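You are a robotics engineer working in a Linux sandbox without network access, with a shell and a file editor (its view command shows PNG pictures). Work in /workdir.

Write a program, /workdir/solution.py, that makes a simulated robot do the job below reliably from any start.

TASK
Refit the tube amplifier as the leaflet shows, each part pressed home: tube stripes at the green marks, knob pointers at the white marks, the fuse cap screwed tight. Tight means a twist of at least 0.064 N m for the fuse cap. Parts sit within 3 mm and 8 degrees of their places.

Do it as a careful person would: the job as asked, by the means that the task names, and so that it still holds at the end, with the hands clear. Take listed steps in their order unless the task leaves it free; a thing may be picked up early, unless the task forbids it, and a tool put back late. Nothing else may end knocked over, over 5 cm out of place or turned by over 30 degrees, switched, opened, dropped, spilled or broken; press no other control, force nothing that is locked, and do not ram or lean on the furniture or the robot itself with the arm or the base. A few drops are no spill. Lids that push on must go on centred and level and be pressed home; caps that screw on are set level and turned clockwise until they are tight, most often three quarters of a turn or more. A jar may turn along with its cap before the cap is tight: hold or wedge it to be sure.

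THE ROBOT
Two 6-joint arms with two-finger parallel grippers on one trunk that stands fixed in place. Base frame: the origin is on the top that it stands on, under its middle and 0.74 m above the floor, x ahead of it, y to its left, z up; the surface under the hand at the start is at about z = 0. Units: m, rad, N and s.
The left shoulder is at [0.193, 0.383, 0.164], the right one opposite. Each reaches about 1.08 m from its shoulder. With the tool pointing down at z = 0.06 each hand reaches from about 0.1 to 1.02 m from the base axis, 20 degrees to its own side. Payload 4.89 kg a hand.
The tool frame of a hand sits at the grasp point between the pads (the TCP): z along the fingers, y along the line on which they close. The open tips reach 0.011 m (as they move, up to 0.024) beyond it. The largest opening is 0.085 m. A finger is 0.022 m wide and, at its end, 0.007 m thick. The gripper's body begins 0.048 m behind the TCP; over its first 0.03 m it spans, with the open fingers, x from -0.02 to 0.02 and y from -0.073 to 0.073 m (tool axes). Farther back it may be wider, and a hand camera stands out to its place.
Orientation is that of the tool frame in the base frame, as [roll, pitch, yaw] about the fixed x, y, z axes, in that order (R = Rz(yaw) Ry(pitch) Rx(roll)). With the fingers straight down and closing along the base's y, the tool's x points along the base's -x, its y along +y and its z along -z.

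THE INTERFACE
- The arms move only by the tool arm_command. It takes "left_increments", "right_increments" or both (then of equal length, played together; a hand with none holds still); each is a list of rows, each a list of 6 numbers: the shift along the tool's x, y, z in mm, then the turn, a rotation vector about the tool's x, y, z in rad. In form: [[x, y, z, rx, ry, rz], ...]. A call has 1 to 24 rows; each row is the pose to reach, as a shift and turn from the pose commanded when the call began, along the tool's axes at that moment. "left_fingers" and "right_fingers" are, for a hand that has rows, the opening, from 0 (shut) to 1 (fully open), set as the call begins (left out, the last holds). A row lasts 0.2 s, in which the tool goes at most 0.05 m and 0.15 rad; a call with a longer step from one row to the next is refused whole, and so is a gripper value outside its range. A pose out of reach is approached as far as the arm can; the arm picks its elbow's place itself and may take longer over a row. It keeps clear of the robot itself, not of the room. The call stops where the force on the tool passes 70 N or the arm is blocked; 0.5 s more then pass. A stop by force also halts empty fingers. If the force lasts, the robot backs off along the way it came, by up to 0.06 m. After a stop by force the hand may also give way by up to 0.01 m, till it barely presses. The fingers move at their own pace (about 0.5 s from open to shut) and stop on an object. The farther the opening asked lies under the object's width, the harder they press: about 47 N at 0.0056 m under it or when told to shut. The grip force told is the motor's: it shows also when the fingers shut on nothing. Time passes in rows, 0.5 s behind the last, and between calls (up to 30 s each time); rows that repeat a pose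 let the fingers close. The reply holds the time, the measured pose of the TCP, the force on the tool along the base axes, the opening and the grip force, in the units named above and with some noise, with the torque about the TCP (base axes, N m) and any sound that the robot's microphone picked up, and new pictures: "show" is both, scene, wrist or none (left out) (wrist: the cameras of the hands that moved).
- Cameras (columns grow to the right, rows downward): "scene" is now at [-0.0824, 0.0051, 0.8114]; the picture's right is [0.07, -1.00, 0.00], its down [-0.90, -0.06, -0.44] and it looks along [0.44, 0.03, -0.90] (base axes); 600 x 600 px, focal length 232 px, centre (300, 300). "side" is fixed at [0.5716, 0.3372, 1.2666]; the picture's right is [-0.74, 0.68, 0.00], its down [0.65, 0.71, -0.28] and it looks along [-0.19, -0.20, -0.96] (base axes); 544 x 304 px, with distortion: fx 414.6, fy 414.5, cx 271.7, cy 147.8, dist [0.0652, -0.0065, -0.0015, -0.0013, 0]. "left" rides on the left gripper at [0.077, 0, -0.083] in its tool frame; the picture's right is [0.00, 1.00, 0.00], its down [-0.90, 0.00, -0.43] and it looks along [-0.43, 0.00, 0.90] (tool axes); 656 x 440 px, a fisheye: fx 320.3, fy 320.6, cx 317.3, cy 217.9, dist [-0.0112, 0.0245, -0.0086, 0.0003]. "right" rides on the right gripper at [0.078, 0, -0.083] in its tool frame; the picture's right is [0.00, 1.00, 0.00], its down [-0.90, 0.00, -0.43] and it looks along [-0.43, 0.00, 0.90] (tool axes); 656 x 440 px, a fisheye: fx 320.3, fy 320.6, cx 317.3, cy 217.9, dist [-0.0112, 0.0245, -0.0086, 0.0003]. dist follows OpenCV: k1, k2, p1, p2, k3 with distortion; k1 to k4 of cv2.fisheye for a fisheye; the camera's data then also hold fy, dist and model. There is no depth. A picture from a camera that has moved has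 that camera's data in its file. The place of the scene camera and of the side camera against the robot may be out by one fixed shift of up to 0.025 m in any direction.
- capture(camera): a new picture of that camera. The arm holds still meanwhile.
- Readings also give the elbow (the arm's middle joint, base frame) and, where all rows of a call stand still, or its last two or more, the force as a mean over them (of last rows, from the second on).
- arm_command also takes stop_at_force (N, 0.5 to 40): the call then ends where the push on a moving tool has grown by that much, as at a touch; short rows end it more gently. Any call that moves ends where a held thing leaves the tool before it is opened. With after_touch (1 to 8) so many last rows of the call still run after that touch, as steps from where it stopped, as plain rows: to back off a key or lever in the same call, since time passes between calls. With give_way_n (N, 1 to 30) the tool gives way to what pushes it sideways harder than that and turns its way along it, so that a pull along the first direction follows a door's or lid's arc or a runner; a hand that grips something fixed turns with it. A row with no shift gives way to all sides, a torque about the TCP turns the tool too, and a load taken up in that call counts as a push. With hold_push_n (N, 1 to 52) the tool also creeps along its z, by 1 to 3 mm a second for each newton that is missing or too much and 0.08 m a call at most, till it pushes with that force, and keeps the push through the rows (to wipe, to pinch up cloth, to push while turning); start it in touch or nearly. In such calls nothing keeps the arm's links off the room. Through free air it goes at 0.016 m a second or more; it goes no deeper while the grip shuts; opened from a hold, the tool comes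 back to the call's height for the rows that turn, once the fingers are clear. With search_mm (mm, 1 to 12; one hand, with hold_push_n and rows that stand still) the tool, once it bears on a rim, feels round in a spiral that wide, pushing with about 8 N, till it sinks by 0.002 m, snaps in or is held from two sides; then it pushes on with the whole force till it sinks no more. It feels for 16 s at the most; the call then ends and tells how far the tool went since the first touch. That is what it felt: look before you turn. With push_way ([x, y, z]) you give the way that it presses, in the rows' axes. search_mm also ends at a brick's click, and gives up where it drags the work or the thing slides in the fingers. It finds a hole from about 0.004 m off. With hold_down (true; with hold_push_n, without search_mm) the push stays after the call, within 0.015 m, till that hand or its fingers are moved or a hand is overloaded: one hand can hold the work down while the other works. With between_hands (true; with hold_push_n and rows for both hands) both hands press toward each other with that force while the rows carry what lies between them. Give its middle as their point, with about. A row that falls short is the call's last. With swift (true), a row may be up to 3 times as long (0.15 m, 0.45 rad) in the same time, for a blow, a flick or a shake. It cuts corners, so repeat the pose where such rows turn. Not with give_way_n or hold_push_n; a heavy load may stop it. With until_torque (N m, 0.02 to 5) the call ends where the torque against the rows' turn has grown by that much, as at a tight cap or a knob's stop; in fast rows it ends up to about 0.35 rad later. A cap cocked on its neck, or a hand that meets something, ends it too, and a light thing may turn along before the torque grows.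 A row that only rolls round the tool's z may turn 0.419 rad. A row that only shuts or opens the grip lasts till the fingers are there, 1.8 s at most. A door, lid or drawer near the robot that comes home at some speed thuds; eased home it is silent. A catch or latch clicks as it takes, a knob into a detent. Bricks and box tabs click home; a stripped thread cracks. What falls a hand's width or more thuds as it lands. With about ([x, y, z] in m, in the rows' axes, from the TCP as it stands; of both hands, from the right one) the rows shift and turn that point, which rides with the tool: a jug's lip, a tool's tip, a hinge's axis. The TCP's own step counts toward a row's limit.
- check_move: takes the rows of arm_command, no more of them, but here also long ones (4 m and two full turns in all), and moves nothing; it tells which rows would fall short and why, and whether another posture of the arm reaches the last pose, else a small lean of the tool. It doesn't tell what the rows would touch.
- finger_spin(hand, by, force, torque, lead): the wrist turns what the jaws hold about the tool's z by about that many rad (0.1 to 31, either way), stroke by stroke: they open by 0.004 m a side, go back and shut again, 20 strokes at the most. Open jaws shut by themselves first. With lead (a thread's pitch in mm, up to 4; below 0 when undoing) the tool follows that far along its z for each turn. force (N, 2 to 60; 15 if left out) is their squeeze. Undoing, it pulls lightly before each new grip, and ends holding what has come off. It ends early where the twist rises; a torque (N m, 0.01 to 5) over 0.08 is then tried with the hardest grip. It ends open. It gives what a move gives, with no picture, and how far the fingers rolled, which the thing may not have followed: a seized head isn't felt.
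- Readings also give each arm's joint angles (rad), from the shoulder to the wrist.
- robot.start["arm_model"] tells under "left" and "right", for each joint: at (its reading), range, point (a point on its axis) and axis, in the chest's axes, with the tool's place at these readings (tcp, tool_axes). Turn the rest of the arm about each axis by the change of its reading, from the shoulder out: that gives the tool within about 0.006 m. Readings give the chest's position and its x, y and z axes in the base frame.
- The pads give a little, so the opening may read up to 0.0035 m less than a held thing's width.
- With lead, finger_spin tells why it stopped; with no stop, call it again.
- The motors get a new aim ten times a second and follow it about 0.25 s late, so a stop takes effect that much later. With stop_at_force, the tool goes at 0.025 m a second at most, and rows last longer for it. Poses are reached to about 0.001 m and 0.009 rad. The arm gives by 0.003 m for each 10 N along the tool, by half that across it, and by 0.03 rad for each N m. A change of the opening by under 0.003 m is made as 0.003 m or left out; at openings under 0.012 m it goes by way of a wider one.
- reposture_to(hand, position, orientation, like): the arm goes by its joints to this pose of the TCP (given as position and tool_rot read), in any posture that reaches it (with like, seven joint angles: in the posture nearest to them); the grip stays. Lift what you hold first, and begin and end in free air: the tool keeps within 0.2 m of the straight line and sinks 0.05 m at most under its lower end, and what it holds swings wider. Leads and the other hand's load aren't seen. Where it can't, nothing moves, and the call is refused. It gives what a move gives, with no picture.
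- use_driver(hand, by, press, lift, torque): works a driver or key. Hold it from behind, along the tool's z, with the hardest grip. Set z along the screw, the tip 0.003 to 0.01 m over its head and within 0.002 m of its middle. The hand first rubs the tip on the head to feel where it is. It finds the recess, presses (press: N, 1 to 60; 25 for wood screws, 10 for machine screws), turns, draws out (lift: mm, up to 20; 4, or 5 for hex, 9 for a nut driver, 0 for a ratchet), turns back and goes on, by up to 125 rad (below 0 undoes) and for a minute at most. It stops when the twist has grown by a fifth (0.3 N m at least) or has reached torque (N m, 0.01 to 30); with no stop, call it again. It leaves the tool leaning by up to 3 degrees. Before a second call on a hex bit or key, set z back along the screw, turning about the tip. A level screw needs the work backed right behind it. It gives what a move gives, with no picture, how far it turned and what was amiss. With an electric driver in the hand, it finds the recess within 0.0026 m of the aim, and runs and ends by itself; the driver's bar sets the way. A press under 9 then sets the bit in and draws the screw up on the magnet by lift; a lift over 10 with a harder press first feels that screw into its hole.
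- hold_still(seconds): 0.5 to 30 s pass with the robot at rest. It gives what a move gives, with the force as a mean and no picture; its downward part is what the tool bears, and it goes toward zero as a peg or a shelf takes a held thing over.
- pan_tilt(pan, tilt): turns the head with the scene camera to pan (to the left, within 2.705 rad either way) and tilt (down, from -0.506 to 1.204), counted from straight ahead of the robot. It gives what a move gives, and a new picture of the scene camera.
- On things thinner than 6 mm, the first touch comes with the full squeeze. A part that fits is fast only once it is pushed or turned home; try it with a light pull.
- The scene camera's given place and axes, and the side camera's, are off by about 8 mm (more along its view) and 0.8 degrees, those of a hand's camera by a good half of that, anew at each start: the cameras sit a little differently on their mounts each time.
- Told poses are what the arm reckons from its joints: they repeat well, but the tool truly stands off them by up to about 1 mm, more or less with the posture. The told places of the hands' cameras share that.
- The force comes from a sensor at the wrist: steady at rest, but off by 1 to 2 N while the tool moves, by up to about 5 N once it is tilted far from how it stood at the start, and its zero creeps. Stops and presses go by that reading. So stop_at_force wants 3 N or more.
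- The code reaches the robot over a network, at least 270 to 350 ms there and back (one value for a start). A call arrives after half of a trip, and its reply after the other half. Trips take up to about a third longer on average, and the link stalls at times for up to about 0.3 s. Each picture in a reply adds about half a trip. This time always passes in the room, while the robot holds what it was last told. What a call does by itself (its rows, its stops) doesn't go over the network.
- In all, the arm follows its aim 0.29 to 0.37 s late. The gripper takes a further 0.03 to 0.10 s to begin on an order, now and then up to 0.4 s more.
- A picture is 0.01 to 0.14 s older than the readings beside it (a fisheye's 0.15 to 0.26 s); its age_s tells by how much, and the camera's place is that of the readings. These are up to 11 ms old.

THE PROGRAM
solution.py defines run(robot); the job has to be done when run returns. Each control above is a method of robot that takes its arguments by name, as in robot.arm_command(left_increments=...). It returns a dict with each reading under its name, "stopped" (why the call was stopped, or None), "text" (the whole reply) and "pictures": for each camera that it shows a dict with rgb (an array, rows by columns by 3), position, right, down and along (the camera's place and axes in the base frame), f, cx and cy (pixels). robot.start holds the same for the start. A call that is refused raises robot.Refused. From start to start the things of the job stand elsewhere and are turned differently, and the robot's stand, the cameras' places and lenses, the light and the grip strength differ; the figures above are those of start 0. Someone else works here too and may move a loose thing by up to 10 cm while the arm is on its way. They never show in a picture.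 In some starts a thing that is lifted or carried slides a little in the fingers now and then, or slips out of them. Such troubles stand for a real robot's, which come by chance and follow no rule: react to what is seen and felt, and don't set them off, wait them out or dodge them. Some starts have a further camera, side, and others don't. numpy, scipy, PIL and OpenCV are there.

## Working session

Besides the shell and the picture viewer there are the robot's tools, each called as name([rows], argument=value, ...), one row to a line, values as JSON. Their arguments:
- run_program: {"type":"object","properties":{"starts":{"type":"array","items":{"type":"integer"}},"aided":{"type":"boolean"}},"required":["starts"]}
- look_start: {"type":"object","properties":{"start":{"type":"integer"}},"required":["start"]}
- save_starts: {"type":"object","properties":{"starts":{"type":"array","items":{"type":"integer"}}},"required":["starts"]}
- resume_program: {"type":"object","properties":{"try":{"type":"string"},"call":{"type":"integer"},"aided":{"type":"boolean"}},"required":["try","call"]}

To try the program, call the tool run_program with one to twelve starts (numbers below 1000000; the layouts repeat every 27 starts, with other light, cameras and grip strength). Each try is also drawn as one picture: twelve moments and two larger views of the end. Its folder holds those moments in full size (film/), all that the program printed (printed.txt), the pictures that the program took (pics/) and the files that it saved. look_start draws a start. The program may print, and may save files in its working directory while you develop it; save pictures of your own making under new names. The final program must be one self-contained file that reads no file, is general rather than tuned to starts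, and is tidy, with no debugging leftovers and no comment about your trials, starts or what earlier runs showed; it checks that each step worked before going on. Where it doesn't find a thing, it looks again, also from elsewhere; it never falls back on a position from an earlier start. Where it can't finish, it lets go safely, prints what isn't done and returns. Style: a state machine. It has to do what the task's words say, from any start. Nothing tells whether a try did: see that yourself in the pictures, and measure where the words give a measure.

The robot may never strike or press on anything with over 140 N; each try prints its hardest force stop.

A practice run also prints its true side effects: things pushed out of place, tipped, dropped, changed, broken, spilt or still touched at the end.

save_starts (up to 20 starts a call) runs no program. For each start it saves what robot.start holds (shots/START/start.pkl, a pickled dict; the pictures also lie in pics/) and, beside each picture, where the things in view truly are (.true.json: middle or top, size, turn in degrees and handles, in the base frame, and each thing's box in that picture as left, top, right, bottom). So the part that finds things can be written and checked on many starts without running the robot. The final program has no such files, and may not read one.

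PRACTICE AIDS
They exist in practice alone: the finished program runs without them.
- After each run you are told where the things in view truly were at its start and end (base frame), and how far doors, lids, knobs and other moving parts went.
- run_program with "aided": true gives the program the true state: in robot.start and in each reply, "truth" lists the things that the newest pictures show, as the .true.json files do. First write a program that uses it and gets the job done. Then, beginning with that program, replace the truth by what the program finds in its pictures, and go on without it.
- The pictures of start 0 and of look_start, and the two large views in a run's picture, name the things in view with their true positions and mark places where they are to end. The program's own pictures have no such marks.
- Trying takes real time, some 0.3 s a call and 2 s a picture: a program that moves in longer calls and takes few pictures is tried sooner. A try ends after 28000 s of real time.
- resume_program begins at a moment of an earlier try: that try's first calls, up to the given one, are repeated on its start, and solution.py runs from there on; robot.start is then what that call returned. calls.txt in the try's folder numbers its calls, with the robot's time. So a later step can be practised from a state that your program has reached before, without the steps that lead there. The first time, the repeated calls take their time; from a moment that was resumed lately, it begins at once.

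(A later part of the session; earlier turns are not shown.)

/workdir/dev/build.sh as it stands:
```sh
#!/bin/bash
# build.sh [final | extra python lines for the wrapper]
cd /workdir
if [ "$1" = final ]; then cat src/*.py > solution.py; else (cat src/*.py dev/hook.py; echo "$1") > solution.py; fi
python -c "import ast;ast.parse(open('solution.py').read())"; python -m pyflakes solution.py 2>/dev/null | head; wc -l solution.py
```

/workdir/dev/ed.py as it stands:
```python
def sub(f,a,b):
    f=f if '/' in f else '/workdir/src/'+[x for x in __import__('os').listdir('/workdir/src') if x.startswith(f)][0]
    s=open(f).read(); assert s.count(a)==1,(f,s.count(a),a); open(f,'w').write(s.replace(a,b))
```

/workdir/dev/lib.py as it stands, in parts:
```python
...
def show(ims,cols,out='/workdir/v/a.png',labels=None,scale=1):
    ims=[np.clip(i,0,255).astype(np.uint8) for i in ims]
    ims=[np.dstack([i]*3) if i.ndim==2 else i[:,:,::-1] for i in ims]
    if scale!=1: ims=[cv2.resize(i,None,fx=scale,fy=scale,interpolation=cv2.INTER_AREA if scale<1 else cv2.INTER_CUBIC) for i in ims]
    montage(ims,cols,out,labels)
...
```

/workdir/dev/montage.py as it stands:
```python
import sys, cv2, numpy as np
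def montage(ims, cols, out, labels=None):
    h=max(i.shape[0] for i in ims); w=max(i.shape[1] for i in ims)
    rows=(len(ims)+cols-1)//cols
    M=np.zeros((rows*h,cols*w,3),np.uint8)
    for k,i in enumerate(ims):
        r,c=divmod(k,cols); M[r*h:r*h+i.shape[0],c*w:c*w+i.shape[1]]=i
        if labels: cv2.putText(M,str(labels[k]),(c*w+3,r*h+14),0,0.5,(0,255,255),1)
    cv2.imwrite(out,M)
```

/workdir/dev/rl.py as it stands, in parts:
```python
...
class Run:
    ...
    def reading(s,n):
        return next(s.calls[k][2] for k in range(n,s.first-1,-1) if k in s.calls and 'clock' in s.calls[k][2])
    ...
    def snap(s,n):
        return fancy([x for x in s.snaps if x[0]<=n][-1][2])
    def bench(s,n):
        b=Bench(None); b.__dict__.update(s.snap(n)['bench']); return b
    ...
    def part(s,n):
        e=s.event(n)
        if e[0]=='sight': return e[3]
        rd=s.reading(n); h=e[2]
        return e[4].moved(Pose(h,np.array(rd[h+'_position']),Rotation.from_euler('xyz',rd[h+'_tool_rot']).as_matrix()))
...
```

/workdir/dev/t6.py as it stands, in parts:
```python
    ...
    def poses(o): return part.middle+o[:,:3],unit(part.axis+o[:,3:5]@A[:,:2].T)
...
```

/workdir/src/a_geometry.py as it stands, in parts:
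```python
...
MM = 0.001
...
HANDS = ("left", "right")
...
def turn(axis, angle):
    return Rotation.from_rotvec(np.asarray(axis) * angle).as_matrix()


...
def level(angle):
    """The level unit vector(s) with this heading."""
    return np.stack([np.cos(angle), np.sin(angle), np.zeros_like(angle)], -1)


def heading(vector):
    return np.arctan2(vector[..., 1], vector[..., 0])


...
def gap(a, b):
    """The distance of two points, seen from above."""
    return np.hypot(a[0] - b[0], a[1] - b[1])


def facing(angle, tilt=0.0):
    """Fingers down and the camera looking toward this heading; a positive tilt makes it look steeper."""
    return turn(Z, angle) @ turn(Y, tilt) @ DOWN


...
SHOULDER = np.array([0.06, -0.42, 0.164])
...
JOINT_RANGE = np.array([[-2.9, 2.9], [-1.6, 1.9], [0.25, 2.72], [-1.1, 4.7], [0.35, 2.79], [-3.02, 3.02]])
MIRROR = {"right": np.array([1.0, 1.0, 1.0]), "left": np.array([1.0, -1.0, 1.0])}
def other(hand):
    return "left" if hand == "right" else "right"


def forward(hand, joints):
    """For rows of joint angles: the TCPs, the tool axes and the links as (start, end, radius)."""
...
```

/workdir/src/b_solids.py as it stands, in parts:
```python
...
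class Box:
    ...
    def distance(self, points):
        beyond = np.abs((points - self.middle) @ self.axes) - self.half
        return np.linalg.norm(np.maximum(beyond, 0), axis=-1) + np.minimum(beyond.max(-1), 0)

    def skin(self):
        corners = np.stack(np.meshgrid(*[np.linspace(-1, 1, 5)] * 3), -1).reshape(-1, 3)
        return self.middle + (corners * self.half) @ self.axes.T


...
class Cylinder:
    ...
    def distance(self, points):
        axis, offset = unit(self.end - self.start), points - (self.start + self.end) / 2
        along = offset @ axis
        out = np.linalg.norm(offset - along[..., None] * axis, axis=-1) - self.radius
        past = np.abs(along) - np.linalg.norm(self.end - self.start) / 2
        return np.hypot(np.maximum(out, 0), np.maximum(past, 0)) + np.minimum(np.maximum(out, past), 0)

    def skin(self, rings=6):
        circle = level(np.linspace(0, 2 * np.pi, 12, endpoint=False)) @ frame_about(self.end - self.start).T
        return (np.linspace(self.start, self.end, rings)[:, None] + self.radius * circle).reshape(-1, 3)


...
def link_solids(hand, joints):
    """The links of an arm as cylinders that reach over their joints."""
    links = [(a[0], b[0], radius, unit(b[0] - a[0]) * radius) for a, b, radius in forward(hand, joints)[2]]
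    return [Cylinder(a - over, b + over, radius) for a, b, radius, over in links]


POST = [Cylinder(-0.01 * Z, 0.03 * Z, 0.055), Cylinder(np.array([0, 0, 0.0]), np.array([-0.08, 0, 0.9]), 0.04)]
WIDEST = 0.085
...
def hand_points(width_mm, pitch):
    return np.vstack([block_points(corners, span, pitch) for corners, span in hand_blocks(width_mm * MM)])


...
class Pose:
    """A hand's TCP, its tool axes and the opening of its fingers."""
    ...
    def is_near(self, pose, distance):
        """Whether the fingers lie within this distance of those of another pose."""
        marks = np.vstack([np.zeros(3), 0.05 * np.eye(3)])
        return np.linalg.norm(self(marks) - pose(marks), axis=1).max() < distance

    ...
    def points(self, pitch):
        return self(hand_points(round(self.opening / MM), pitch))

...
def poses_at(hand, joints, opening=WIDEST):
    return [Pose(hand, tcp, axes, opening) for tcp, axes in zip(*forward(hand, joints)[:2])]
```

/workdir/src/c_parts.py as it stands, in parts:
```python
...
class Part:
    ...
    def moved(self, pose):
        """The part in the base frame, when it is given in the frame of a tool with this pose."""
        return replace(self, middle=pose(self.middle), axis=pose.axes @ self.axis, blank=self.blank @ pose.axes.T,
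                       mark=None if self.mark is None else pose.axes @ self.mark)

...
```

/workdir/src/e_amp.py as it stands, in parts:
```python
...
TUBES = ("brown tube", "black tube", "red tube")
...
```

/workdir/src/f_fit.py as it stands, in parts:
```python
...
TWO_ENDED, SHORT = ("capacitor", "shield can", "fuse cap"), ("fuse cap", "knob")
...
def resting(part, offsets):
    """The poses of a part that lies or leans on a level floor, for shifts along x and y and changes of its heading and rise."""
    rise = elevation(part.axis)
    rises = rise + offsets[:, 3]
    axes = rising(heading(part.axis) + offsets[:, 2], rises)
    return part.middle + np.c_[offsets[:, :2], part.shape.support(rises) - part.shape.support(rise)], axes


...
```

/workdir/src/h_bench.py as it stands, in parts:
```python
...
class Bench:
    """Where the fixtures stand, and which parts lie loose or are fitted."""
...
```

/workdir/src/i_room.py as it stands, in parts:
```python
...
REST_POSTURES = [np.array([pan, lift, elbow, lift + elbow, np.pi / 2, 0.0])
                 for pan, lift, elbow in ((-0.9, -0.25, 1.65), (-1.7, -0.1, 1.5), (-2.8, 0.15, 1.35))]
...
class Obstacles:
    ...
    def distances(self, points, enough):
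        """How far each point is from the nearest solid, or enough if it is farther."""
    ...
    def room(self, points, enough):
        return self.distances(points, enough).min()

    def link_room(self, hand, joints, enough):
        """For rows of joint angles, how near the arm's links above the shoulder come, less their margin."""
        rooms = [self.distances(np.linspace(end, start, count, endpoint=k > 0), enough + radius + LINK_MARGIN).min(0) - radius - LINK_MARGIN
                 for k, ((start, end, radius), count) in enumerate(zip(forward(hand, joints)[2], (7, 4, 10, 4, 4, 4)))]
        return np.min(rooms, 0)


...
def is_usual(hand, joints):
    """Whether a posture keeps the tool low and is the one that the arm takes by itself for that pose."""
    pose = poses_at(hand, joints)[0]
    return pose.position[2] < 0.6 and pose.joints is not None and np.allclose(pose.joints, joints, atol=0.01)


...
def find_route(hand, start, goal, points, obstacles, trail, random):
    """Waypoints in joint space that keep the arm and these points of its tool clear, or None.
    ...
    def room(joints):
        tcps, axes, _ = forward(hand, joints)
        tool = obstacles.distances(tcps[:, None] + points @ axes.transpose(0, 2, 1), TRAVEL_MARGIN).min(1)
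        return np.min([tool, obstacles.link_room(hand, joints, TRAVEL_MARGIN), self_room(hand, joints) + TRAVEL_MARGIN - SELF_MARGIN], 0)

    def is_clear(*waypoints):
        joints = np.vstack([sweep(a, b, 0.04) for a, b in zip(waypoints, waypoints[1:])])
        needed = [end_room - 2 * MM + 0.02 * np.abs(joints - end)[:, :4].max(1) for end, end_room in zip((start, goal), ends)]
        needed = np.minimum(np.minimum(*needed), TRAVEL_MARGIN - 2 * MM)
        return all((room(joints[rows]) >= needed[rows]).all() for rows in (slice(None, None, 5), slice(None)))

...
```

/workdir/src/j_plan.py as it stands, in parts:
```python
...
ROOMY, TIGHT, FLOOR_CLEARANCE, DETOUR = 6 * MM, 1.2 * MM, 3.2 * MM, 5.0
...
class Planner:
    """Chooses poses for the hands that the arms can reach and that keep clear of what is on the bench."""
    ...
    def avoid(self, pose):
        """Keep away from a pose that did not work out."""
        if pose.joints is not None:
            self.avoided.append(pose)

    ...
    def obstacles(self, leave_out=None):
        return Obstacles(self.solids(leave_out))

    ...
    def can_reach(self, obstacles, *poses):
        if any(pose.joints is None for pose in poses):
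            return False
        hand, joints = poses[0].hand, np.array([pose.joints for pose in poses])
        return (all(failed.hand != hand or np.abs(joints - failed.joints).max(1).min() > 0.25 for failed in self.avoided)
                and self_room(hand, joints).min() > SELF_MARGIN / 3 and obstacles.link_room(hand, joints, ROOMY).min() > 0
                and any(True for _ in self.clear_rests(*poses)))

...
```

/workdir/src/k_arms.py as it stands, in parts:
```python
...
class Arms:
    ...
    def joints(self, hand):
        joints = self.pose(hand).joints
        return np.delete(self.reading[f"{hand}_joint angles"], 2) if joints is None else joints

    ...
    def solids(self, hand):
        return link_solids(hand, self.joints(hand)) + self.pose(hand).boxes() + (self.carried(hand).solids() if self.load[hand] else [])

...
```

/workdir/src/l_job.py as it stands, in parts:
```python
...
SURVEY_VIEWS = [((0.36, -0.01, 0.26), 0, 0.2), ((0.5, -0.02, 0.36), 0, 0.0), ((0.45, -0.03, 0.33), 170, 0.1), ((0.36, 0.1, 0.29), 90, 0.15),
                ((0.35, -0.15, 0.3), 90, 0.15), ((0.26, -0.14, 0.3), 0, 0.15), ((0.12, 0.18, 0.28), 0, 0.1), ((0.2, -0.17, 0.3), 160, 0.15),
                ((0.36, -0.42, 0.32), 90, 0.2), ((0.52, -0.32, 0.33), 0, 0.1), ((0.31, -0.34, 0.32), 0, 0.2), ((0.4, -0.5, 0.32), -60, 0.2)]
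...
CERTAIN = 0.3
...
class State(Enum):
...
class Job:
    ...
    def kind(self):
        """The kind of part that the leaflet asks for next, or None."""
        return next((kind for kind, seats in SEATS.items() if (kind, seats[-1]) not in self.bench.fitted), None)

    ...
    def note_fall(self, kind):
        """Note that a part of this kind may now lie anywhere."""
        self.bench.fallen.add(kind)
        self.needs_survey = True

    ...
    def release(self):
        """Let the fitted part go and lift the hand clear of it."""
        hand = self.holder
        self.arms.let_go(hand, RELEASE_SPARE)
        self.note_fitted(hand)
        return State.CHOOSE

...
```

```bash
cd /workdir/dev; export OMP_NUM_THREADS=1 OPENBLAS_NUM_THREADS=1; cat > t80.py <<'E'
from rl import *
import re
res={}
for d in sorted(glob.glob('/workdir/runs/019*')+glob.glob('/workdir/runs/02[0-4]*')):
    name=os.path.basename(d); s=int(name.split('start')[1])%27; R=Run(name)
    early=[(c[2]['left_joint angles'][0],'leant' in c[2]['text']) for n,c in sorted(R.calls.items()) if n<70 and 'clock' in c[2]]
    if early: res.setdefault(s,[]).append((round(min(e[0] for e in early),2),any(e[1] for e in early)))
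for s in range(27):
    b=bench(s)
    f=f'/workdir/shots/{s}/start.pkl'
    st=pickle.load(open(f,'rb')) if os.path.exists(f) else None
    near=sorted((int(gap(p.middle,(0.06,0.42))*1000),p.kind[:3],round(-np.pi/2-heading(p.middle-(0.06,0.42,0)),2).item()) for p in b.loose if p.is_upright and p.kind in TUBES and gap(p.middle,(0.06,0.42))<0.265)
    print(s,None if st is None else np.round(st['left_joint angles'][:2],2),None if st is None else np.round(st['right_joint angles'][:2],2),near,res.get(s))
E
python t80.py
```

```text
0 [-1.3  -0.22] [0.64 0.3 ] [(201, 'red', -1.41), (210, 'bla', -1.73)] [(-0.9, False)]
1 [-0.7  -0.16] [0.74 0.16] [] [(-1.7, False), (-1.7, False)]
2 [-0.45 -0.24] [0.61 0.26] [] [(-0.9, False)]
3 [-0.51 -0.33] [0.63 0.29] [(199, 'red', -1.0), (261, 'bla', -1.1)] [(-0.9, False), (-1.7, False)]
4 [-0.52 -0.32] [0.57 0.21] [(203, 'red', -1.52)] [(-0.9, False), (-2.8, False)]
5 [-0.69 -0.46] [0.7  0.11] [(192, 'red', -1.2), (252, 'bla', -1.31)] [(-1.7, False)]
6 [-0.8  -0.54] [0.6  0.25] [(230, 'red', -1.33)] [(-0.9, False), (-2.8, False)]
7 [-0.58 -0.22] [0.68 0.09] [(206, 'red', -1.27)] [(-2.81, False), (-1.71, False)]
8 [-0.42 -0.06] [0.55 0.18] [] [(-1.7, False)]
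9 [-0.6  -0.04] [0.58 0.22] [(224, 'bla', -1.62), (230, 'red', -1.33)] [(-2.8, False), (-1.7, False)]
10 [-0.59 -0.29] [0.59 0.23] [(184, 'bla', -1.48), (211, 'red', -1.17)] [(-1.7, True)]
11 [-0.62 -0.17] [0.69 0.11] [(230, 'red', -1.33)] [(-0.9, False), (-2.8, False), (-1.7, False)]
12 [-0.54 -0.38] [0.6  0.25] [] [(-0.9, False), (-2.8, False)]
13 [-0.77 -0.52] [0.71 0.13] [(174, 'red', -1.78), (210, 'bla', -2.08), (236, 'bla', -1.68)] [(-0.9, False)]
14 [-1.24 -0.  ] [0.01 0.25] [(180, 'red', -1.45), (187, 'bla', -1.82), (245, 'bla', -1.48), (252, 'red', -1.74)] [(-1.71, True), (-1.7, True), (-1.7, True)]
15 [-0.56 -0.12] [-0.52 -0.28] [] [(-1.7, False)]
16 [-0.52 -0.04] [0.39 0.24] [] [(-1.7, False)]
17 [-0.4   0.05] [0.51 0.14] [(243, 'red', -1.1)] [(-1.7, False), (-1.71, False)]
18 [-0.57 -0.32] [0.67 0.08] [(174, 'bla', -1.5), (195, 'red', -1.16), (241, 'red', -1.54), (255, 'bla', -1.28)] [(-1.7, True)]
19 [-0.5  -0.34] [0.73 0.15] [(217, 'bla', -1.39), (231, 'red', -1.1)] [(-1.7, False)]
20 [-0.4  -0.24] [0.41 0.01] [] [(-1.7, False), (-1.7, False), (-1.7, False), (-1.7, False)]
21 [-1.27 -0.16] [0.61 0.26] [(226, 'red', -1.25)] [(-1.7, False), (-1.7, False)]
22 [-0.55 -0.06] [0.52 0.38] [(200, 'red', -1.22), (253, 'red', -1.57), (262, 'bla', -1.31)] [(-1.7, False)]
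23 [-0.5  -0.28] [0.64 0.04] [] [(-1.7, False), (-1.7, False), (-1.71, False)]
24 [-0.56 -0.04] [0.75 0.18] [(189, 'bla', -1.49), (214, 'red', -1.19)] [(-1.7, True)]
25 [-0.51 -0.16] [0.7  0.11] [(198, 'red', -0.67), (209, 'red', -1.13), (244, 'bla', -0.89)] [(-1.7, False), (-1.7, False)]
26 [-1.24  0.01] [0.71 0.13] [(159, 'red', -1.61), (193, 'bla', -1.93), (224, 'bla', -1.5), (248, 'red', -1.76)] [(-1.7, True), (-2.8, True), (-1.7, True)]
```

```bash
cd /workdir; awk -F'#' '$2+0>=225 && $2+0<300' runs/019_start4/log.txt | cut -c1-170 | head -60; cd dev; python - <<'E'
from rl import *
R=Run('019_start4')
for n in range(268,281):
    r=R.reading(n); print(n,np.round(r['left_joint angles'],2),np.round(r['left_position'],3),np.round(r['right_position'],3))
print([(p.kind,p.middle.round(3).tolist()) for p in R.bench(276).loose if p.kind in TUBES])
E
```

```text
   #227 sight l True d(0.5 -0.7 0.0) s0.31 ax0.0 mark-138.0 z0.00 | err(0.7 -0.2 -0.4) yaw-53.0 tilt0
#227 t608 cpu78 PICK black tube 5
   #230 sight l True d(-0.1 0.1 0.0) s0.33 ax0.0 mark-144.5 z0.00 | err(0.7 -0.1 -0.4) yaw-53.0 tilt0
#233 t621 cpu79 ASSESS black tube 5
   #234 measure l foot(1.5 0.3 86.9) d(1.1 0.3 -1.1) ax(-1.8 0.5 -1000.0) s0.25 mark[ 0.99  0.1  -0.  ] world-143.7 | err(-0.4 0.4 0.7) yaw-53.0 tilt0
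#234 t621 cpu79 ALIGN black tube 5
   #239 measure l foot(1.1 0.4 86.9) d(-0.4 0.1 0.0) ax(-1.5 -0.1 -1000.0) s0.41 mark[ 0.99  0.16 -0.  ] world176.5 | err(0.4 0.1 0.8) yaw-93.0 tilt0
#239 t631 cpu80 ENTER black tube 5
   #241 l {'stop_at_force': 5} (355.6 1.4 146.3) F[-0.4, 0.3, 0.8] Tz0.02 w30.0 ['touch']
#241 t637 cpu80 PRESS black tube 5
   #242 l {'hold_push_n': 25} (355.3 1.9 144.9) F[-2.9, 3.3, 22.7] Tz0.04 w30.0 ['heard: snap']
#242 t639 cpu80 RELEASE black tube 5
#244 t643 cpu80 CHOOSE black tube 6
#244 t643 cpu80 INSPECT black tube 6 (209.2 464.8 15.4)
   #249 sight l True d(-1.2 0.3 0.4) s0.55 ax89.5 | err(-1.0 -0.9 0.8) yaw173.0 tilt91
   #253 sight l True d(-0.2 -0.8 0.0) s0.43 ax90.3 | err(-1.2 -1.8 0.9) yaw173.0 tilt91
#253 t662 cpu82 PICK black tube 6
#253 t662 cpu82 NUDGE black tube 6
#261 t698 cpu87 INSPECT black tube 6 (207.5 503.9 15.9)
   #267 sight l True d(-2.4 0.2 0.4) s0.51 ax89.8 | err(-0.8 0.1 1.2) yaw174.0 tilt92
   #269 sight l True d(0.7 -0.4 -0.6) s0.51 ax89.6 | err(-0.1 -0.3 0.7) yaw174.0 tilt92
#269 t722 cpu88 PICK black tube 6
   #273 sight l True d(0.3 1.3 0.3) s0.47 ax90.0 | err(0.2 1.0 1.0) yaw174.0 tilt92
#276 t740 cpu89 ASSESS black tube 6
#276 t740 cpu89 SET_DOWN black tube 6
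   #277 l {} (143.5 142.6 161.9) F[1.1, 0.1, 0.2] Tz0.1 w29.2 ['the left upper arm leant on something, up to 14 N']
   #279 l {'stop_at_force': 5} (137.7 136.6 53.5) F[1.1, 0.3, 0.2] Tz0.11 w29.2 ['touch']
#281 t754 cpu91 CHOOSE black tube 6
#281 t754 cpu91 INSPECT black tube 6 (109.0 164.0 15.3)
   #283 sight l True d(2.8 -4.4 0.1) s0.30 ax-40.2 | err(-8.2 7.6 0.3) yaw43.0 tilt91
   #288 sight r True d(3.6 -6.5 -0.0) s0.36 ax-42.0 mark48.2 z-0.29 | err(-4.5 1.1 0.3) yaw43.0 tilt91
#288 t780 cpu92 PICK black tube 6
   #291 sight r True d(4.6 -1.1 0.2) s0.51 ax-41.0 mark48.2 z-0.29 | err(0.1 0.0 0.5) yaw43.0 tilt91
#291 t790 cpu92 PICK black tube 6
   #294 sight r True d(0.1 0.1 0.1) s0.55 ax-40.9 mark48.2 z-0.29 | err(0.1 0.1 0.6) yaw43.0 tilt91
#297 t801 cpu92 ASSESS black tube 6
#297 t801 cpu92 PASS_OVER black tube 6
268 [-1.22 -0.25  0.    2.46  1.67  1.65  3.  ] [0.226 0.54  0.084] [ 0.402 -0.635  0.4  ]
269 [-1.22 -0.25  0.    2.46  1.67  1.65  3.  ] [0.226 0.54  0.084] [ 0.402 -0.635  0.4  ]
270 [-1.52 -0.07  0.    2.4   1.55  1.55  0.06] [0.206 0.569 0.076] [ 0.402 -0.635  0.4  ]
271 [-1.53 -0.06  0.    2.4   1.55  1.54  0.03] [0.207 0.569 0.075] [ 0.402 -0.635  0.4  ]
272 [-1.53 -0.01  0.    2.42  1.62  1.54  0.02] [0.207 0.57  0.056] [ 0.402 -0.635  0.4  ]
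273 [-1.53 -0.01  0.    2.42  1.62  1.54  0.02] [0.207 0.57  0.056] [ 0.402 -0.635  0.4  ]
274 [-1.53  0.01  0.    2.52  1.74  1.54  0.03] [0.206 0.543 0.027] [ 0.402 -0.635  0.4  ]
275 [-1.53  0.01  0.    2.52  1.74  1.54  0.03] [0.206 0.543 0.027] [ 0.402 -0.635  0.4  ]
276 [-1.53 -0.11  0.    2.47  1.57  1.54  0.03] [0.206 0.542 0.067] [ 0.402 -0.635  0.4  ]
277 [0.78 0.01 0.   2.05 1.29 1.55 0.02] [0.144 0.143 0.162] [ 0.402 -0.635  0.4  ]
278 [0.82 0.21 0.   2.17 1.6  1.55 0.02] [0.138 0.135 0.054] [ 0.402 -0.635  0.4  ]
279 [0.81 0.2  0.   2.18 1.61 1.55 0.02] [0.138 0.137 0.054] [ 0.402 -0.635  0.4  ]
280 [0.82 0.2  0.   2.18 1.61 1.55 0.02] [0.137 0.136 0.054] [ 0.402 -0.635  0.4  ]
[('red tube', [0.263, 0.409, 0.042]), ('red tube', [0.328, 0.479, 0.042]), ('red tube', [0.303, 0.254, 0.014])]
```

```bash
cd /workdir/dev; export OMP_NUM_THREADS=1 OPENBLAS_NUM_THREADS=1; python - <<'E'
from rl import *
R=Run('019_start4')
r=R.reading(276); p0=Pose('left',np.array(r['left_position']),Rotation.from_euler('xyz',r['left_tool_rot']).as_matrix())
load=R.snap(276)['load']['left']; b=R.bench(276)
for row in np.array(R.calls[277][1]['left_increments']):
    p=Pose('left',p0(row[:3]*MM),p0.axes@turn(row[3:],1))
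    pts=np.vstack([s.skin() for s in load.moved(p).solids()])
    L=link_solids('left',p.joints); O=Obstacles(b.solids())
    lk=forward('left',p.joints)[2]
    lump=Cylinder(lk[6][0][0],lk[6][0][0]+1.5*(lk[6][1][0]-lk[6][0][0]),0.07)
    print(p.joints.round(2),p.position.round(3),'load-links',[int(L[k].distance(pts).min()*1000) for k in(0,6,7)],'hand',int(lump.distance(p.points(12)).min()*1000),'lump-things',int(O.room(lump.skin(12),0.05)*1000))
E
```

```text
[-1.53 -0.2   2.4   1.41  1.54  0.03] [0.206 0.546 0.108] load-links [3, 5, 71] hand 57 lump-things 18
[-1.53 -0.28  2.33  1.27  1.54  0.03] [0.206 0.544 0.148] load-links [-21, -19, 70] hand 43 lump-things 18
[-1.53 -0.29  2.32  1.24  1.54  0.03] [0.206 0.543 0.156] load-links [-22, -22, 69] hand 41 lump-things 18
[-1.53 -0.3   2.31  1.23  1.54  0.03] [0.206 0.542 0.16 ] load-links [-23, -24, 69] hand 40 lump-things 18
[-1.4  -0.28  2.3   1.23  1.54  0.03] [0.221 0.529 0.161] load-links [-15, -17, 72] hand 47 lump-things 21
[-1.27 -0.26  2.28  1.23  1.54  0.03] [0.236 0.514 0.162] load-links [-8, -10, 75] hand 54 lump-things 28
[-1.15 -0.25  2.27  1.24  1.54  0.03] [0.249 0.498 0.163] load-links [0, -3, 78] hand 61 lump-things 38
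[-1.02 -0.23  2.25  1.24  1.54  0.03] [0.261 0.479 0.164] load-links [6, 3, 81] hand 68 lump-things 50
[-0.89 -0.21  2.24  1.25  1.55  0.03] [0.271 0.458 0.164] load-links [14, 10, 84] hand 75 lump-things 50
[-0.76 -0.19  2.23  1.25  1.55  0.03] [0.28  0.436 0.165] load-links [21, 17, 88] hand 82 lump-things 50
[-0.63 -0.18  2.21  1.25  1.55  0.03] [0.285 0.412 0.165] load-links [29, 24, 91] hand 89 lump-things 50
[-0.5  -0.16  2.2   1.26  1.55  0.03] [0.289 0.386 0.165] load-links [37, 31, 95] hand 96 lump-things 50
[-0.38 -0.14  2.18  1.26  1.55  0.03] [0.289 0.36  0.165] load-links [44, 38, 100] hand 103 lump-things 50
[-0.25 -0.12  2.17  1.26  1.55  0.03] [0.286 0.333 0.165] load-links [52, 45, 104] hand 110 lump-things 50
[-0.12 -0.11  2.15  1.27  1.55  0.03] [0.28  0.306 0.165] load-links [60, 52, 109] hand 118 lump-things 50
[ 0.01 -0.09  2.14  1.27  1.55  0.02] [0.271 0.278 0.165] load-links [67, 60, 114] hand 125 lump-things 50
[ 0.14 -0.07  2.12  1.28  1.55  0.02] [0.258 0.252 0.164] load-links [75, 67, 119] hand 132 lump-things 50
[ 0.27 -0.05  2.11  1.28  1.55  0.02] [0.242 0.226 0.164] load-links [82, 74, 124] hand 139 lump-things 50
[ 0.39 -0.04  2.09  1.28  1.55  0.02] [0.222 0.201 0.163] load-links [90, 81, 129] hand 146 lump-things 50
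[ 0.52 -0.02  2.08  1.29  1.55  0.02] [0.199 0.179 0.162] load-links [98, 88, 134] hand 154 lump-things 50
[ 0.65 -0.    2.06  1.29  1.55  0.02] [0.173 0.159 0.161] load-links [105, 96, 140] hand 161 lump-things 50
[0.78 0.01 2.05 1.29 1.55 0.02] [0.144 0.142 0.16 ] load-links [113, 103, 145] hand 168 lump-things 50
```

```bash
cd /workdir/dev; cat ed.py; cat x_cap.py
python - <<'E'
from ed import sub
sub('i','''for pan, lift, elbow in ((-0.9, -0.25, 1.65), (-1.7, -0.1, 1.5), (-2.8, 0.15, 1.35))]
TRAVEL_MARGIN, LINK_MARGIN, SELF_MARGIN = 0.022, 0.008, 0.03
''','''for pan, lift, elbow in ((-0.9, -0.25, 1.65), (-0.9, 0.25, 1.25), (-1.7, -0.1, 1.5), (-2.8, 0.15, 1.35))]
TRAVEL_MARGIN, LINK_MARGIN, SELF_MARGIN = 0.022, 0.008, 0.03
SAFE_PAN, HOUSING_REACH, HOUSING_RADIUS = -0.9, 0.16, 0.078
''')
sub('i','''def self_room(hand, joints):
    """For rows of joint angles, how near the wrist and the gripper come to the arm's own upper arm and shoulder."""
    tcps, axes, links = forward(hand, joints)
    balls = [(hand_points(round(WIDEST / MM), 45) @ axes.transpose(0, 2, 1) + tcps[:, None], 0.0)]
''','''@lru_cache(maxsize=8)
def least_pan(hand, parts):
    """How far an arm can swing outward before its shoulder housing, which stands out to one side, would touch one of these parts."""
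    pans = np.arange(SAFE_PAN, JOINT_RANGE[0, 0], -0.02)
    housing = (SHOULDER + HOUSING_REACH * np.linspace(0.5, 1, 5)[:, None, None] * level(pans + np.pi / 2)) * MIRROR[hand]
    room = Obstacles(POST + [solid for part in parts for solid in part.solids()]).distances(housing, 0.1).min(0)
    return pans[room < HOUSING_RADIUS].max(initial=JOINT_RANGE[0, 0])


def self_room(hand, joints, tool_points=hand_points(round(WIDEST / MM), 45)):
    """For rows of joint angles, how near the wrist and these points of the tool come to the arm's own upper arm and shoulder."""
    tcps, axes, links = forward(hand, joints)
    balls = [(tool_points @ axes.transpose(0, 2, 1) + tcps[:, None], 0.0)]
''')
sub('i','''def find_route(hand, start, goal, points, obstacles, trail, random):
    """Waypoints in joint space that keep the arm and these points of its tool clear, or None.
''','''def find_route(hand, start, goal, points, obstacles, pan_limit, trail, random):
    """Waypoints in joint space that keep the arm and these points of its tool clear, or None.
''')
sub('i','self_room(hand, joints) + TRAVEL_MARGIN - SELF_MARGIN]','self_room(hand, joints, points) + TRAVEL_MARGIN - SELF_MARGIN]')
sub('i','if is_usual(hand, via) and is_clear(via, via)','if via[0] >= pan_limit and is_usual(hand, via) and is_clear(via, via)')
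sub('j','''    def clear_rests(self, *poses):
        """The rest postures in which the other arm keeps clear of these poses."""
        hand, joints = poses[0].hand, np.array([pose.joints for pose in poses])
        points = np.array([pose.points(20) for pose in poses])
        return (posture for posture, arm in zip(REST_POSTURES, self.resting[other(hand)])
                if min(arm.room(points, 1.0), arm.link_room(hand, joints, 1.0).min()) > TRAVEL_MARGIN)
''','''    def pan_limit(self, hand):
        return SAFE_PAN if self.bench.rack is None else least_pan(hand, tuple(self.bench.loose))

    def rests(self, hand):
        """The rest postures that an arm can swing to."""
        return [posture for posture in REST_POSTURES if posture[0] >= self.pan_limit(hand)]

    def clear_rests(self, *poses):
        """The rest postures in which the other arm keeps clear of these poses."""
        hand, joints = poses[0].hand, np.array([pose.joints for pose in poses])
        points = np.array([pose.points(20) for pose in poses])
        return (posture for posture, arm in zip(self.rests(other(hand)), self.resting[other(hand)])
                if min(arm.room(points, 1.0), arm.link_room(hand, joints, 1.0).min()) > TRAVEL_MARGIN)
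''')
sub('j','''                and self_room(hand, joints).min() > SELF_MARGIN / 3 and obstacles.link_room(hand, joints, ROOMY).min() > 0
                and any(True for _ in self.clear_rests(*poses)))''','''                and joints[:, 0].min() >= self.pan_limit(hand) and self_room(hand, joints).min() > SELF_MARGIN / 3
                and obstacles.link_room(hand, joints, ROOMY).min() > 0 and any(True for _ in self.clear_rests(*poses)))''')
sub('l','points, surroundings, self.trails[hand], self.random)','points, surroundings, self.planner.pan_limit(hand), self.trails[hand], self.random)')
sub('l','or REST_POSTURES[-1:])','or self.planner.rests(other(goal.hand))[-1:])')
sub('l','part.kind in TWO_ENDED and part.certainty < CERTAIN)','part.kind in TWO_ENDED and not (part.certainty or self.views))')
sub('l','''        if self.part.axis @ planned.axis < 0 or not adjusted.is_near(grip, 5 * MM):
            return State.PICK
''','''        if self.part.axis @ planned.axis < 0:
            self.planner.avoid(grip)
            return State.PICK
        if not adjusted.is_near(grip, 5 * MM):
            return State.PICK
''')
sub('l','''        if self.needs_survey or not parts:
            return State.SURVEY
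''','''        if not (parts or self.needs_survey):
            self.note_fall(self.kind)
        if self.needs_survey:
            return State.SURVEY
''')
E
./build.sh; cat lib.py | head -30; python - <<'E'
from lib import *
for rack in (None,):
    P=Planner(Bench(None))
    for hand in HANDS:
        for place,angle,tilt in SURVEY_VIEWS:
            pose=Pose(hand,place*MIRROR[hand],facing(np.radians(angle)*MIRROR[hand][1],tilt))
            print(hand,place,pose.joints.round(2),P.can_reach(P.obstacles(),pose),[r[:2].tolist() for r in P.clear_rests(pose)])
print([poses_at('left',r)[0].position.round(2) for r in REST_POSTURES])
print([(s,round(least_pan('left',tuple(bench(s).loose)),2),round(least_pan('right',tuple(bench(s).loose)),2)) for s in range(27)])
E
```

```text
def sub(f,a,b):
    f=f if '/' in f else '/workdir/src/'+[x for x in __import__('os').listdir('/workdir/src') if x.startswith(f)][0]
    s=open(f).read(); assert s.count(a)==1,(f,s.count(a),a); open(f,'w').write(s.replace(a,b))
def SCRIPT(job, spy):
    old = dict(SEATS); SEATS.clear(); SEATS.update({k: old[k] for k in ('fuse', 'fuse cap') + tuple(old)})
    state = State.CHOOSE
    while state is not State.FINISH and len(job.bench.fitted) < 2 and job.steps < 70: job.steps += 1; state = job.step(state)
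    job.finish()
2548 solution.py
import glob,pickle,json,os,sys,time
sys.path.insert(0,'/workdir/dev')
from montage import montage
for _f in sorted(glob.glob('/workdir/src/*.py')): exec(compile(open(_f).read(),_f,'exec'))
def truth(s):
    T={}
    for f in glob.glob(f'/workdir/shots/{s%27}/pics/*.true.json'):
        for t in json.load(open(f))['things']: T[(t['name'],tuple(t['centre']))]=t
    return list(T.values())
def show(ims,cols,out='/workdir/v/a.png',labels=None,scale=1):
    ims=[np.clip(i,0,255).astype(np.uint8) for i in ims]
    ims=[np.dstack([i]*3) if i.ndim==2 else i[:,:,::-1] for i in ims]
    if scale!=1: ims=[cv2.resize(i,None,fx=scale,fy=scale,interpolation=cv2.INTER_AREA if scale<1 else cv2.INTER_CUBIC) for i in ims]
    montage(ims,cols,out,labels)
def mkview(cam,hand,pic,rd,held=False):
    J={h:np.delete(rd[h+'_joint angles'],2) for h in HANDS}
    def P(h):
        if h+'_tool_rot' in rd: return Pose(h,np.array(rd[h+'_position'],float),Rotation.from_euler('xyz',rd[h+'_tool_rot']).as_matrix(),rd[h+'_grip_width'])
        p=poses_at(h,J[h])[0]; return replace(p,position=np.array(rd.get(h+'_position',p.position),float))
    B=P(hand).bodies()[:11]; B=B[10:] if held else B+P(other(hand)).bodies()+[x.skin() for x in POST+link_solids('left',J['left'])+link_solids('right',J['right'])]
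    v=View(cam,pic,P(hand).position,B); v.hand=hand; v.rd=rd; v.pose=P(hand); return v
def scan(s):
    """calibrated survey views of layout s -> views, amp frame"""
    if 1<=s<=4: raw=[(x[0],x[4],{x[0]+'_position':x[1],'left_joint angles':x[5],'right_joint angles':x[6]}) for x in pickle.load(open(f'/workdir/runs/007_start{s}/scan.pkl','rb'))]
    else: raw=[(x[1],x[2],x[3]) for x in pickle.load(open(f'/workdir/runs/01{2 if s<16 else 4}_start{s}/shots.pkl','rb'))]
    C=pickle.load(open(f'/workdir/dev/cache/cal{s}.pkl','rb')); cams={h:Camera(C[h][0]) for h in HANDS}
    V=[mkview(cams[h],h,pic,rd) for h,pic,rd in raw]
    for h in HANDS: cams[h].table_tint=table_tint([v for v in V if v.hand==h])
    return V,Frame(C['right'][1],C['right'][2]),cams
def shots(run,s):
left (0.36, -0.01, 0.26) [0.62 0.09 1.67 1.6  1.46 0.61] True [[-0.9, -0.25], [-0.9, 0.25]]
left (0.5, -0.02, 0.36) [0.51 0.21 1.31 1.51 1.57 0.51] True [[-0.9, -0.25], [-0.9, 0.25]]
left (0.45, -0.03, 0.33) [ 0.57  0.07  1.56  1.71  1.64 -2.4 ] True [[-0.9, -0.25], [-0.9, 0.25]]
left (0.36, 0.1, 0.29) [ 0.86  0.3   1.34  1.53  1.67 -0.7 ] True [[-0.9, -0.25], [-0.9, 0.25]]
left (0.35, -0.15, 0.3) [ 0.49 -0.21  1.87  1.58  1.7  -1.08] True [[-0.9, -0.25], [-0.9, 0.25]]
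left (0.26, -0.14, 0.3) [ 0.5  -0.36  1.96  1.46  1.5   0.49] True [[-0.9, -0.25], [-0.9, 0.25]]
left (0.12, 0.18, 0.28) [1.21 0.24 1.46 1.67 1.48 1.21] True [[-0.9, 0.25]]
left (0.2, -0.17, 0.3) [ 0.69 -0.61  2.13  1.6   1.7  -2.1 ] True [[-0.9, -0.25], [-0.9, 0.25]]
left (0.36, -0.42, 0.32) [-0.3  -0.54  2.05  1.57  1.76 -1.87] True [[-0.9, -0.25], [-0.9, 0.25]]
left (0.52, -0.32, 0.33) [-0.07 -0.04  1.63  1.49  1.58 -0.07] True [[-0.9, -0.25], [-0.9, 0.25]]
left (0.31, -0.34, 0.32) [-0.19 -0.52  1.98  1.26  1.61 -0.18] True [[-0.9, -0.25], [-0.9, 0.25]]
left (0.4, -0.5, 0.32) [-0.68 -0.31  1.86  1.37  1.5   0.36] True [[-0.9, -0.25], [-0.9, 0.25]]
right (0.36, -0.01, 0.26) [0.62 0.09 1.67 1.6  1.46 0.61] True [[-0.9, -0.25], [-0.9, 0.25]]
right (0.5, -0.02, 0.36) [0.51 0.21 1.31 1.51 1.57 0.51] True [[-0.9, -0.25], [-0.9, 0.25]]
right (0.45, -0.03, 0.33) [ 0.57  0.07  1.56  1.71  1.64 -2.4 ] True [[-0.9, -0.25], [-0.9, 0.25]]
right (0.36, 0.1, 0.29) [ 0.86  0.3   1.34  1.53  1.67 -0.7 ] True [[-0.9, -0.25], [-0.9, 0.25]]
right (0.35, -0.15, 0.3) [ 0.49 -0.21  1.87  1.58  1.7  -1.08] True [[-0.9, -0.25], [-0.9, 0.25]]
right (0.26, -0.14, 0.3) [ 0.5  -0.36  1.96  1.46  1.5   0.49] True [[-0.9, -0.25], [-0.9, 0.25]]
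right (0.12, 0.18, 0.28) [1.21 0.24 1.46 1.67 1.48 1.21] True [[-0.9, 0.25]]
right (0.2, -0.17, 0.3) [ 0.69 -0.61  2.13  1.6   1.7  -2.1 ] True [[-0.9, -0.25], [-0.9, 0.25]]
right (0.36, -0.42, 0.32) [-0.3  -0.54  2.05  1.57  1.76 -1.87] True [[-0.9, -0.25], [-0.9, 0.25]]
right (0.52, -0.32, 0.33) [-0.07 -0.04  1.63  1.49  1.58 -0.07] True [[-0.9, -0.25], [-0.9, 0.25]]
right (0.31, -0.34, 0.32) [-0.19 -0.52  1.98  1.26  1.61 -0.18] True [[-0.9, -0.25], [-0.9, 0.25]]
right (0.4, -0.5, 0.32) [-0.68 -0.31  1.86  1.37  1.5   0.36] True [[-0.9, -0.25], [-0.9, 0.25]]
[array([0.4 , 0.64, 0.4 ]), array([0.54, 0.8 , 0.36]), array([0.14, 0.88, 0.41]), array([-0.42,  0.73,  0.37])]
[(0, np.float64(-1.56), np.float64(-2.9)), (1, np.float64(-2.9), np.float64(-2.9)), (2, np.float64(-2.9), np.float64(-2.9)), (3, np.float64(-2.9), np.float64(-2.9)), (4, np.float64(-2.9), np.float64(-2.9)), (5, np.float64(-2.9), np.float64(-2.9)), (6, np.float64(-2.9), np.float64(-2.9)), (7, np.float64(-2.9), np.float64(-2.9)), (8, np.float64(-2.9), np.float64(-2.9)), (9, np.float64(-2.9), np.float64(-2.9)), (10, np.float64(-1.16), np.float64(-2.9)), (11, np.float64(-2.9), np.float64(-2.9)), (12, np.float64(-2.9), np.float64(-2.9)), (13, np.float64(-1.9), np.float64(-2.9)), (14, np.float64(-1.52), np.float64(-2.9)), (15, np.float64(-2.9), np.float64(-2.9)), (16, np.float64(-2.9), np.float64(-2.9)), (17, np.float64(-2.9), np.float64(-2.9)), (18, np.float64(-1.16), np.float64(-2.9)), (19, np.float64(-1.3), np.float64(-2.9)), (20, np.float64(-2.9), np.float64(-2.9)), (21, np.float64(-2.9), np.float64(-2.9)), (22, np.float64(-2.9), np.float64(-2.9)), (23, np.float64(-2.9), np.float64(-2.9)), (24, np.float64(-1.2), np.float64(-2.9)), (25, np.float64(-2.9), np.float64(-2.9)), (26, np.float64(-1.66), np.float64(-2.9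))]
```

```bash
cd /workdir/dev; export OMP_NUM_THREADS=1 OPENBLAS_NUM_THREADS=1; ls ../shots | tr '\n' ' '; python - <<'E'
from lib import *
ims=[];labs=[]
for s in range(27):
    st=pickle.load(open(f'/workdir/shots/{s}/start.pkl','rb')); p=st['pictures']['scene']; im=p['rgb'].copy()
    for h in HANDS:
        for z,c in ((0.36,(255,0,0)),(0.0,(0,0,255))):
            d=np.array([0.58,0.85*-MIRROR[h][1],z])-p['position']; u=p['cx']+p['f']*(d@p['right'])/(d@p['along']); v=p['cy']+p['f']*(d@p['down'])/(d@p['along'])
            cv2.circle(im,(int(u),int(v)),7,c,2)
    ims.append(im[:420]); labs.append(str(s))
show(ims,6,labels=labs,scale=0.5)
E
```

```text
0 1 10 11 12 13 14 15 16 17 18 19 2 20 21 22 23 24 25 26 3 4 5 6 7 8 9 
```

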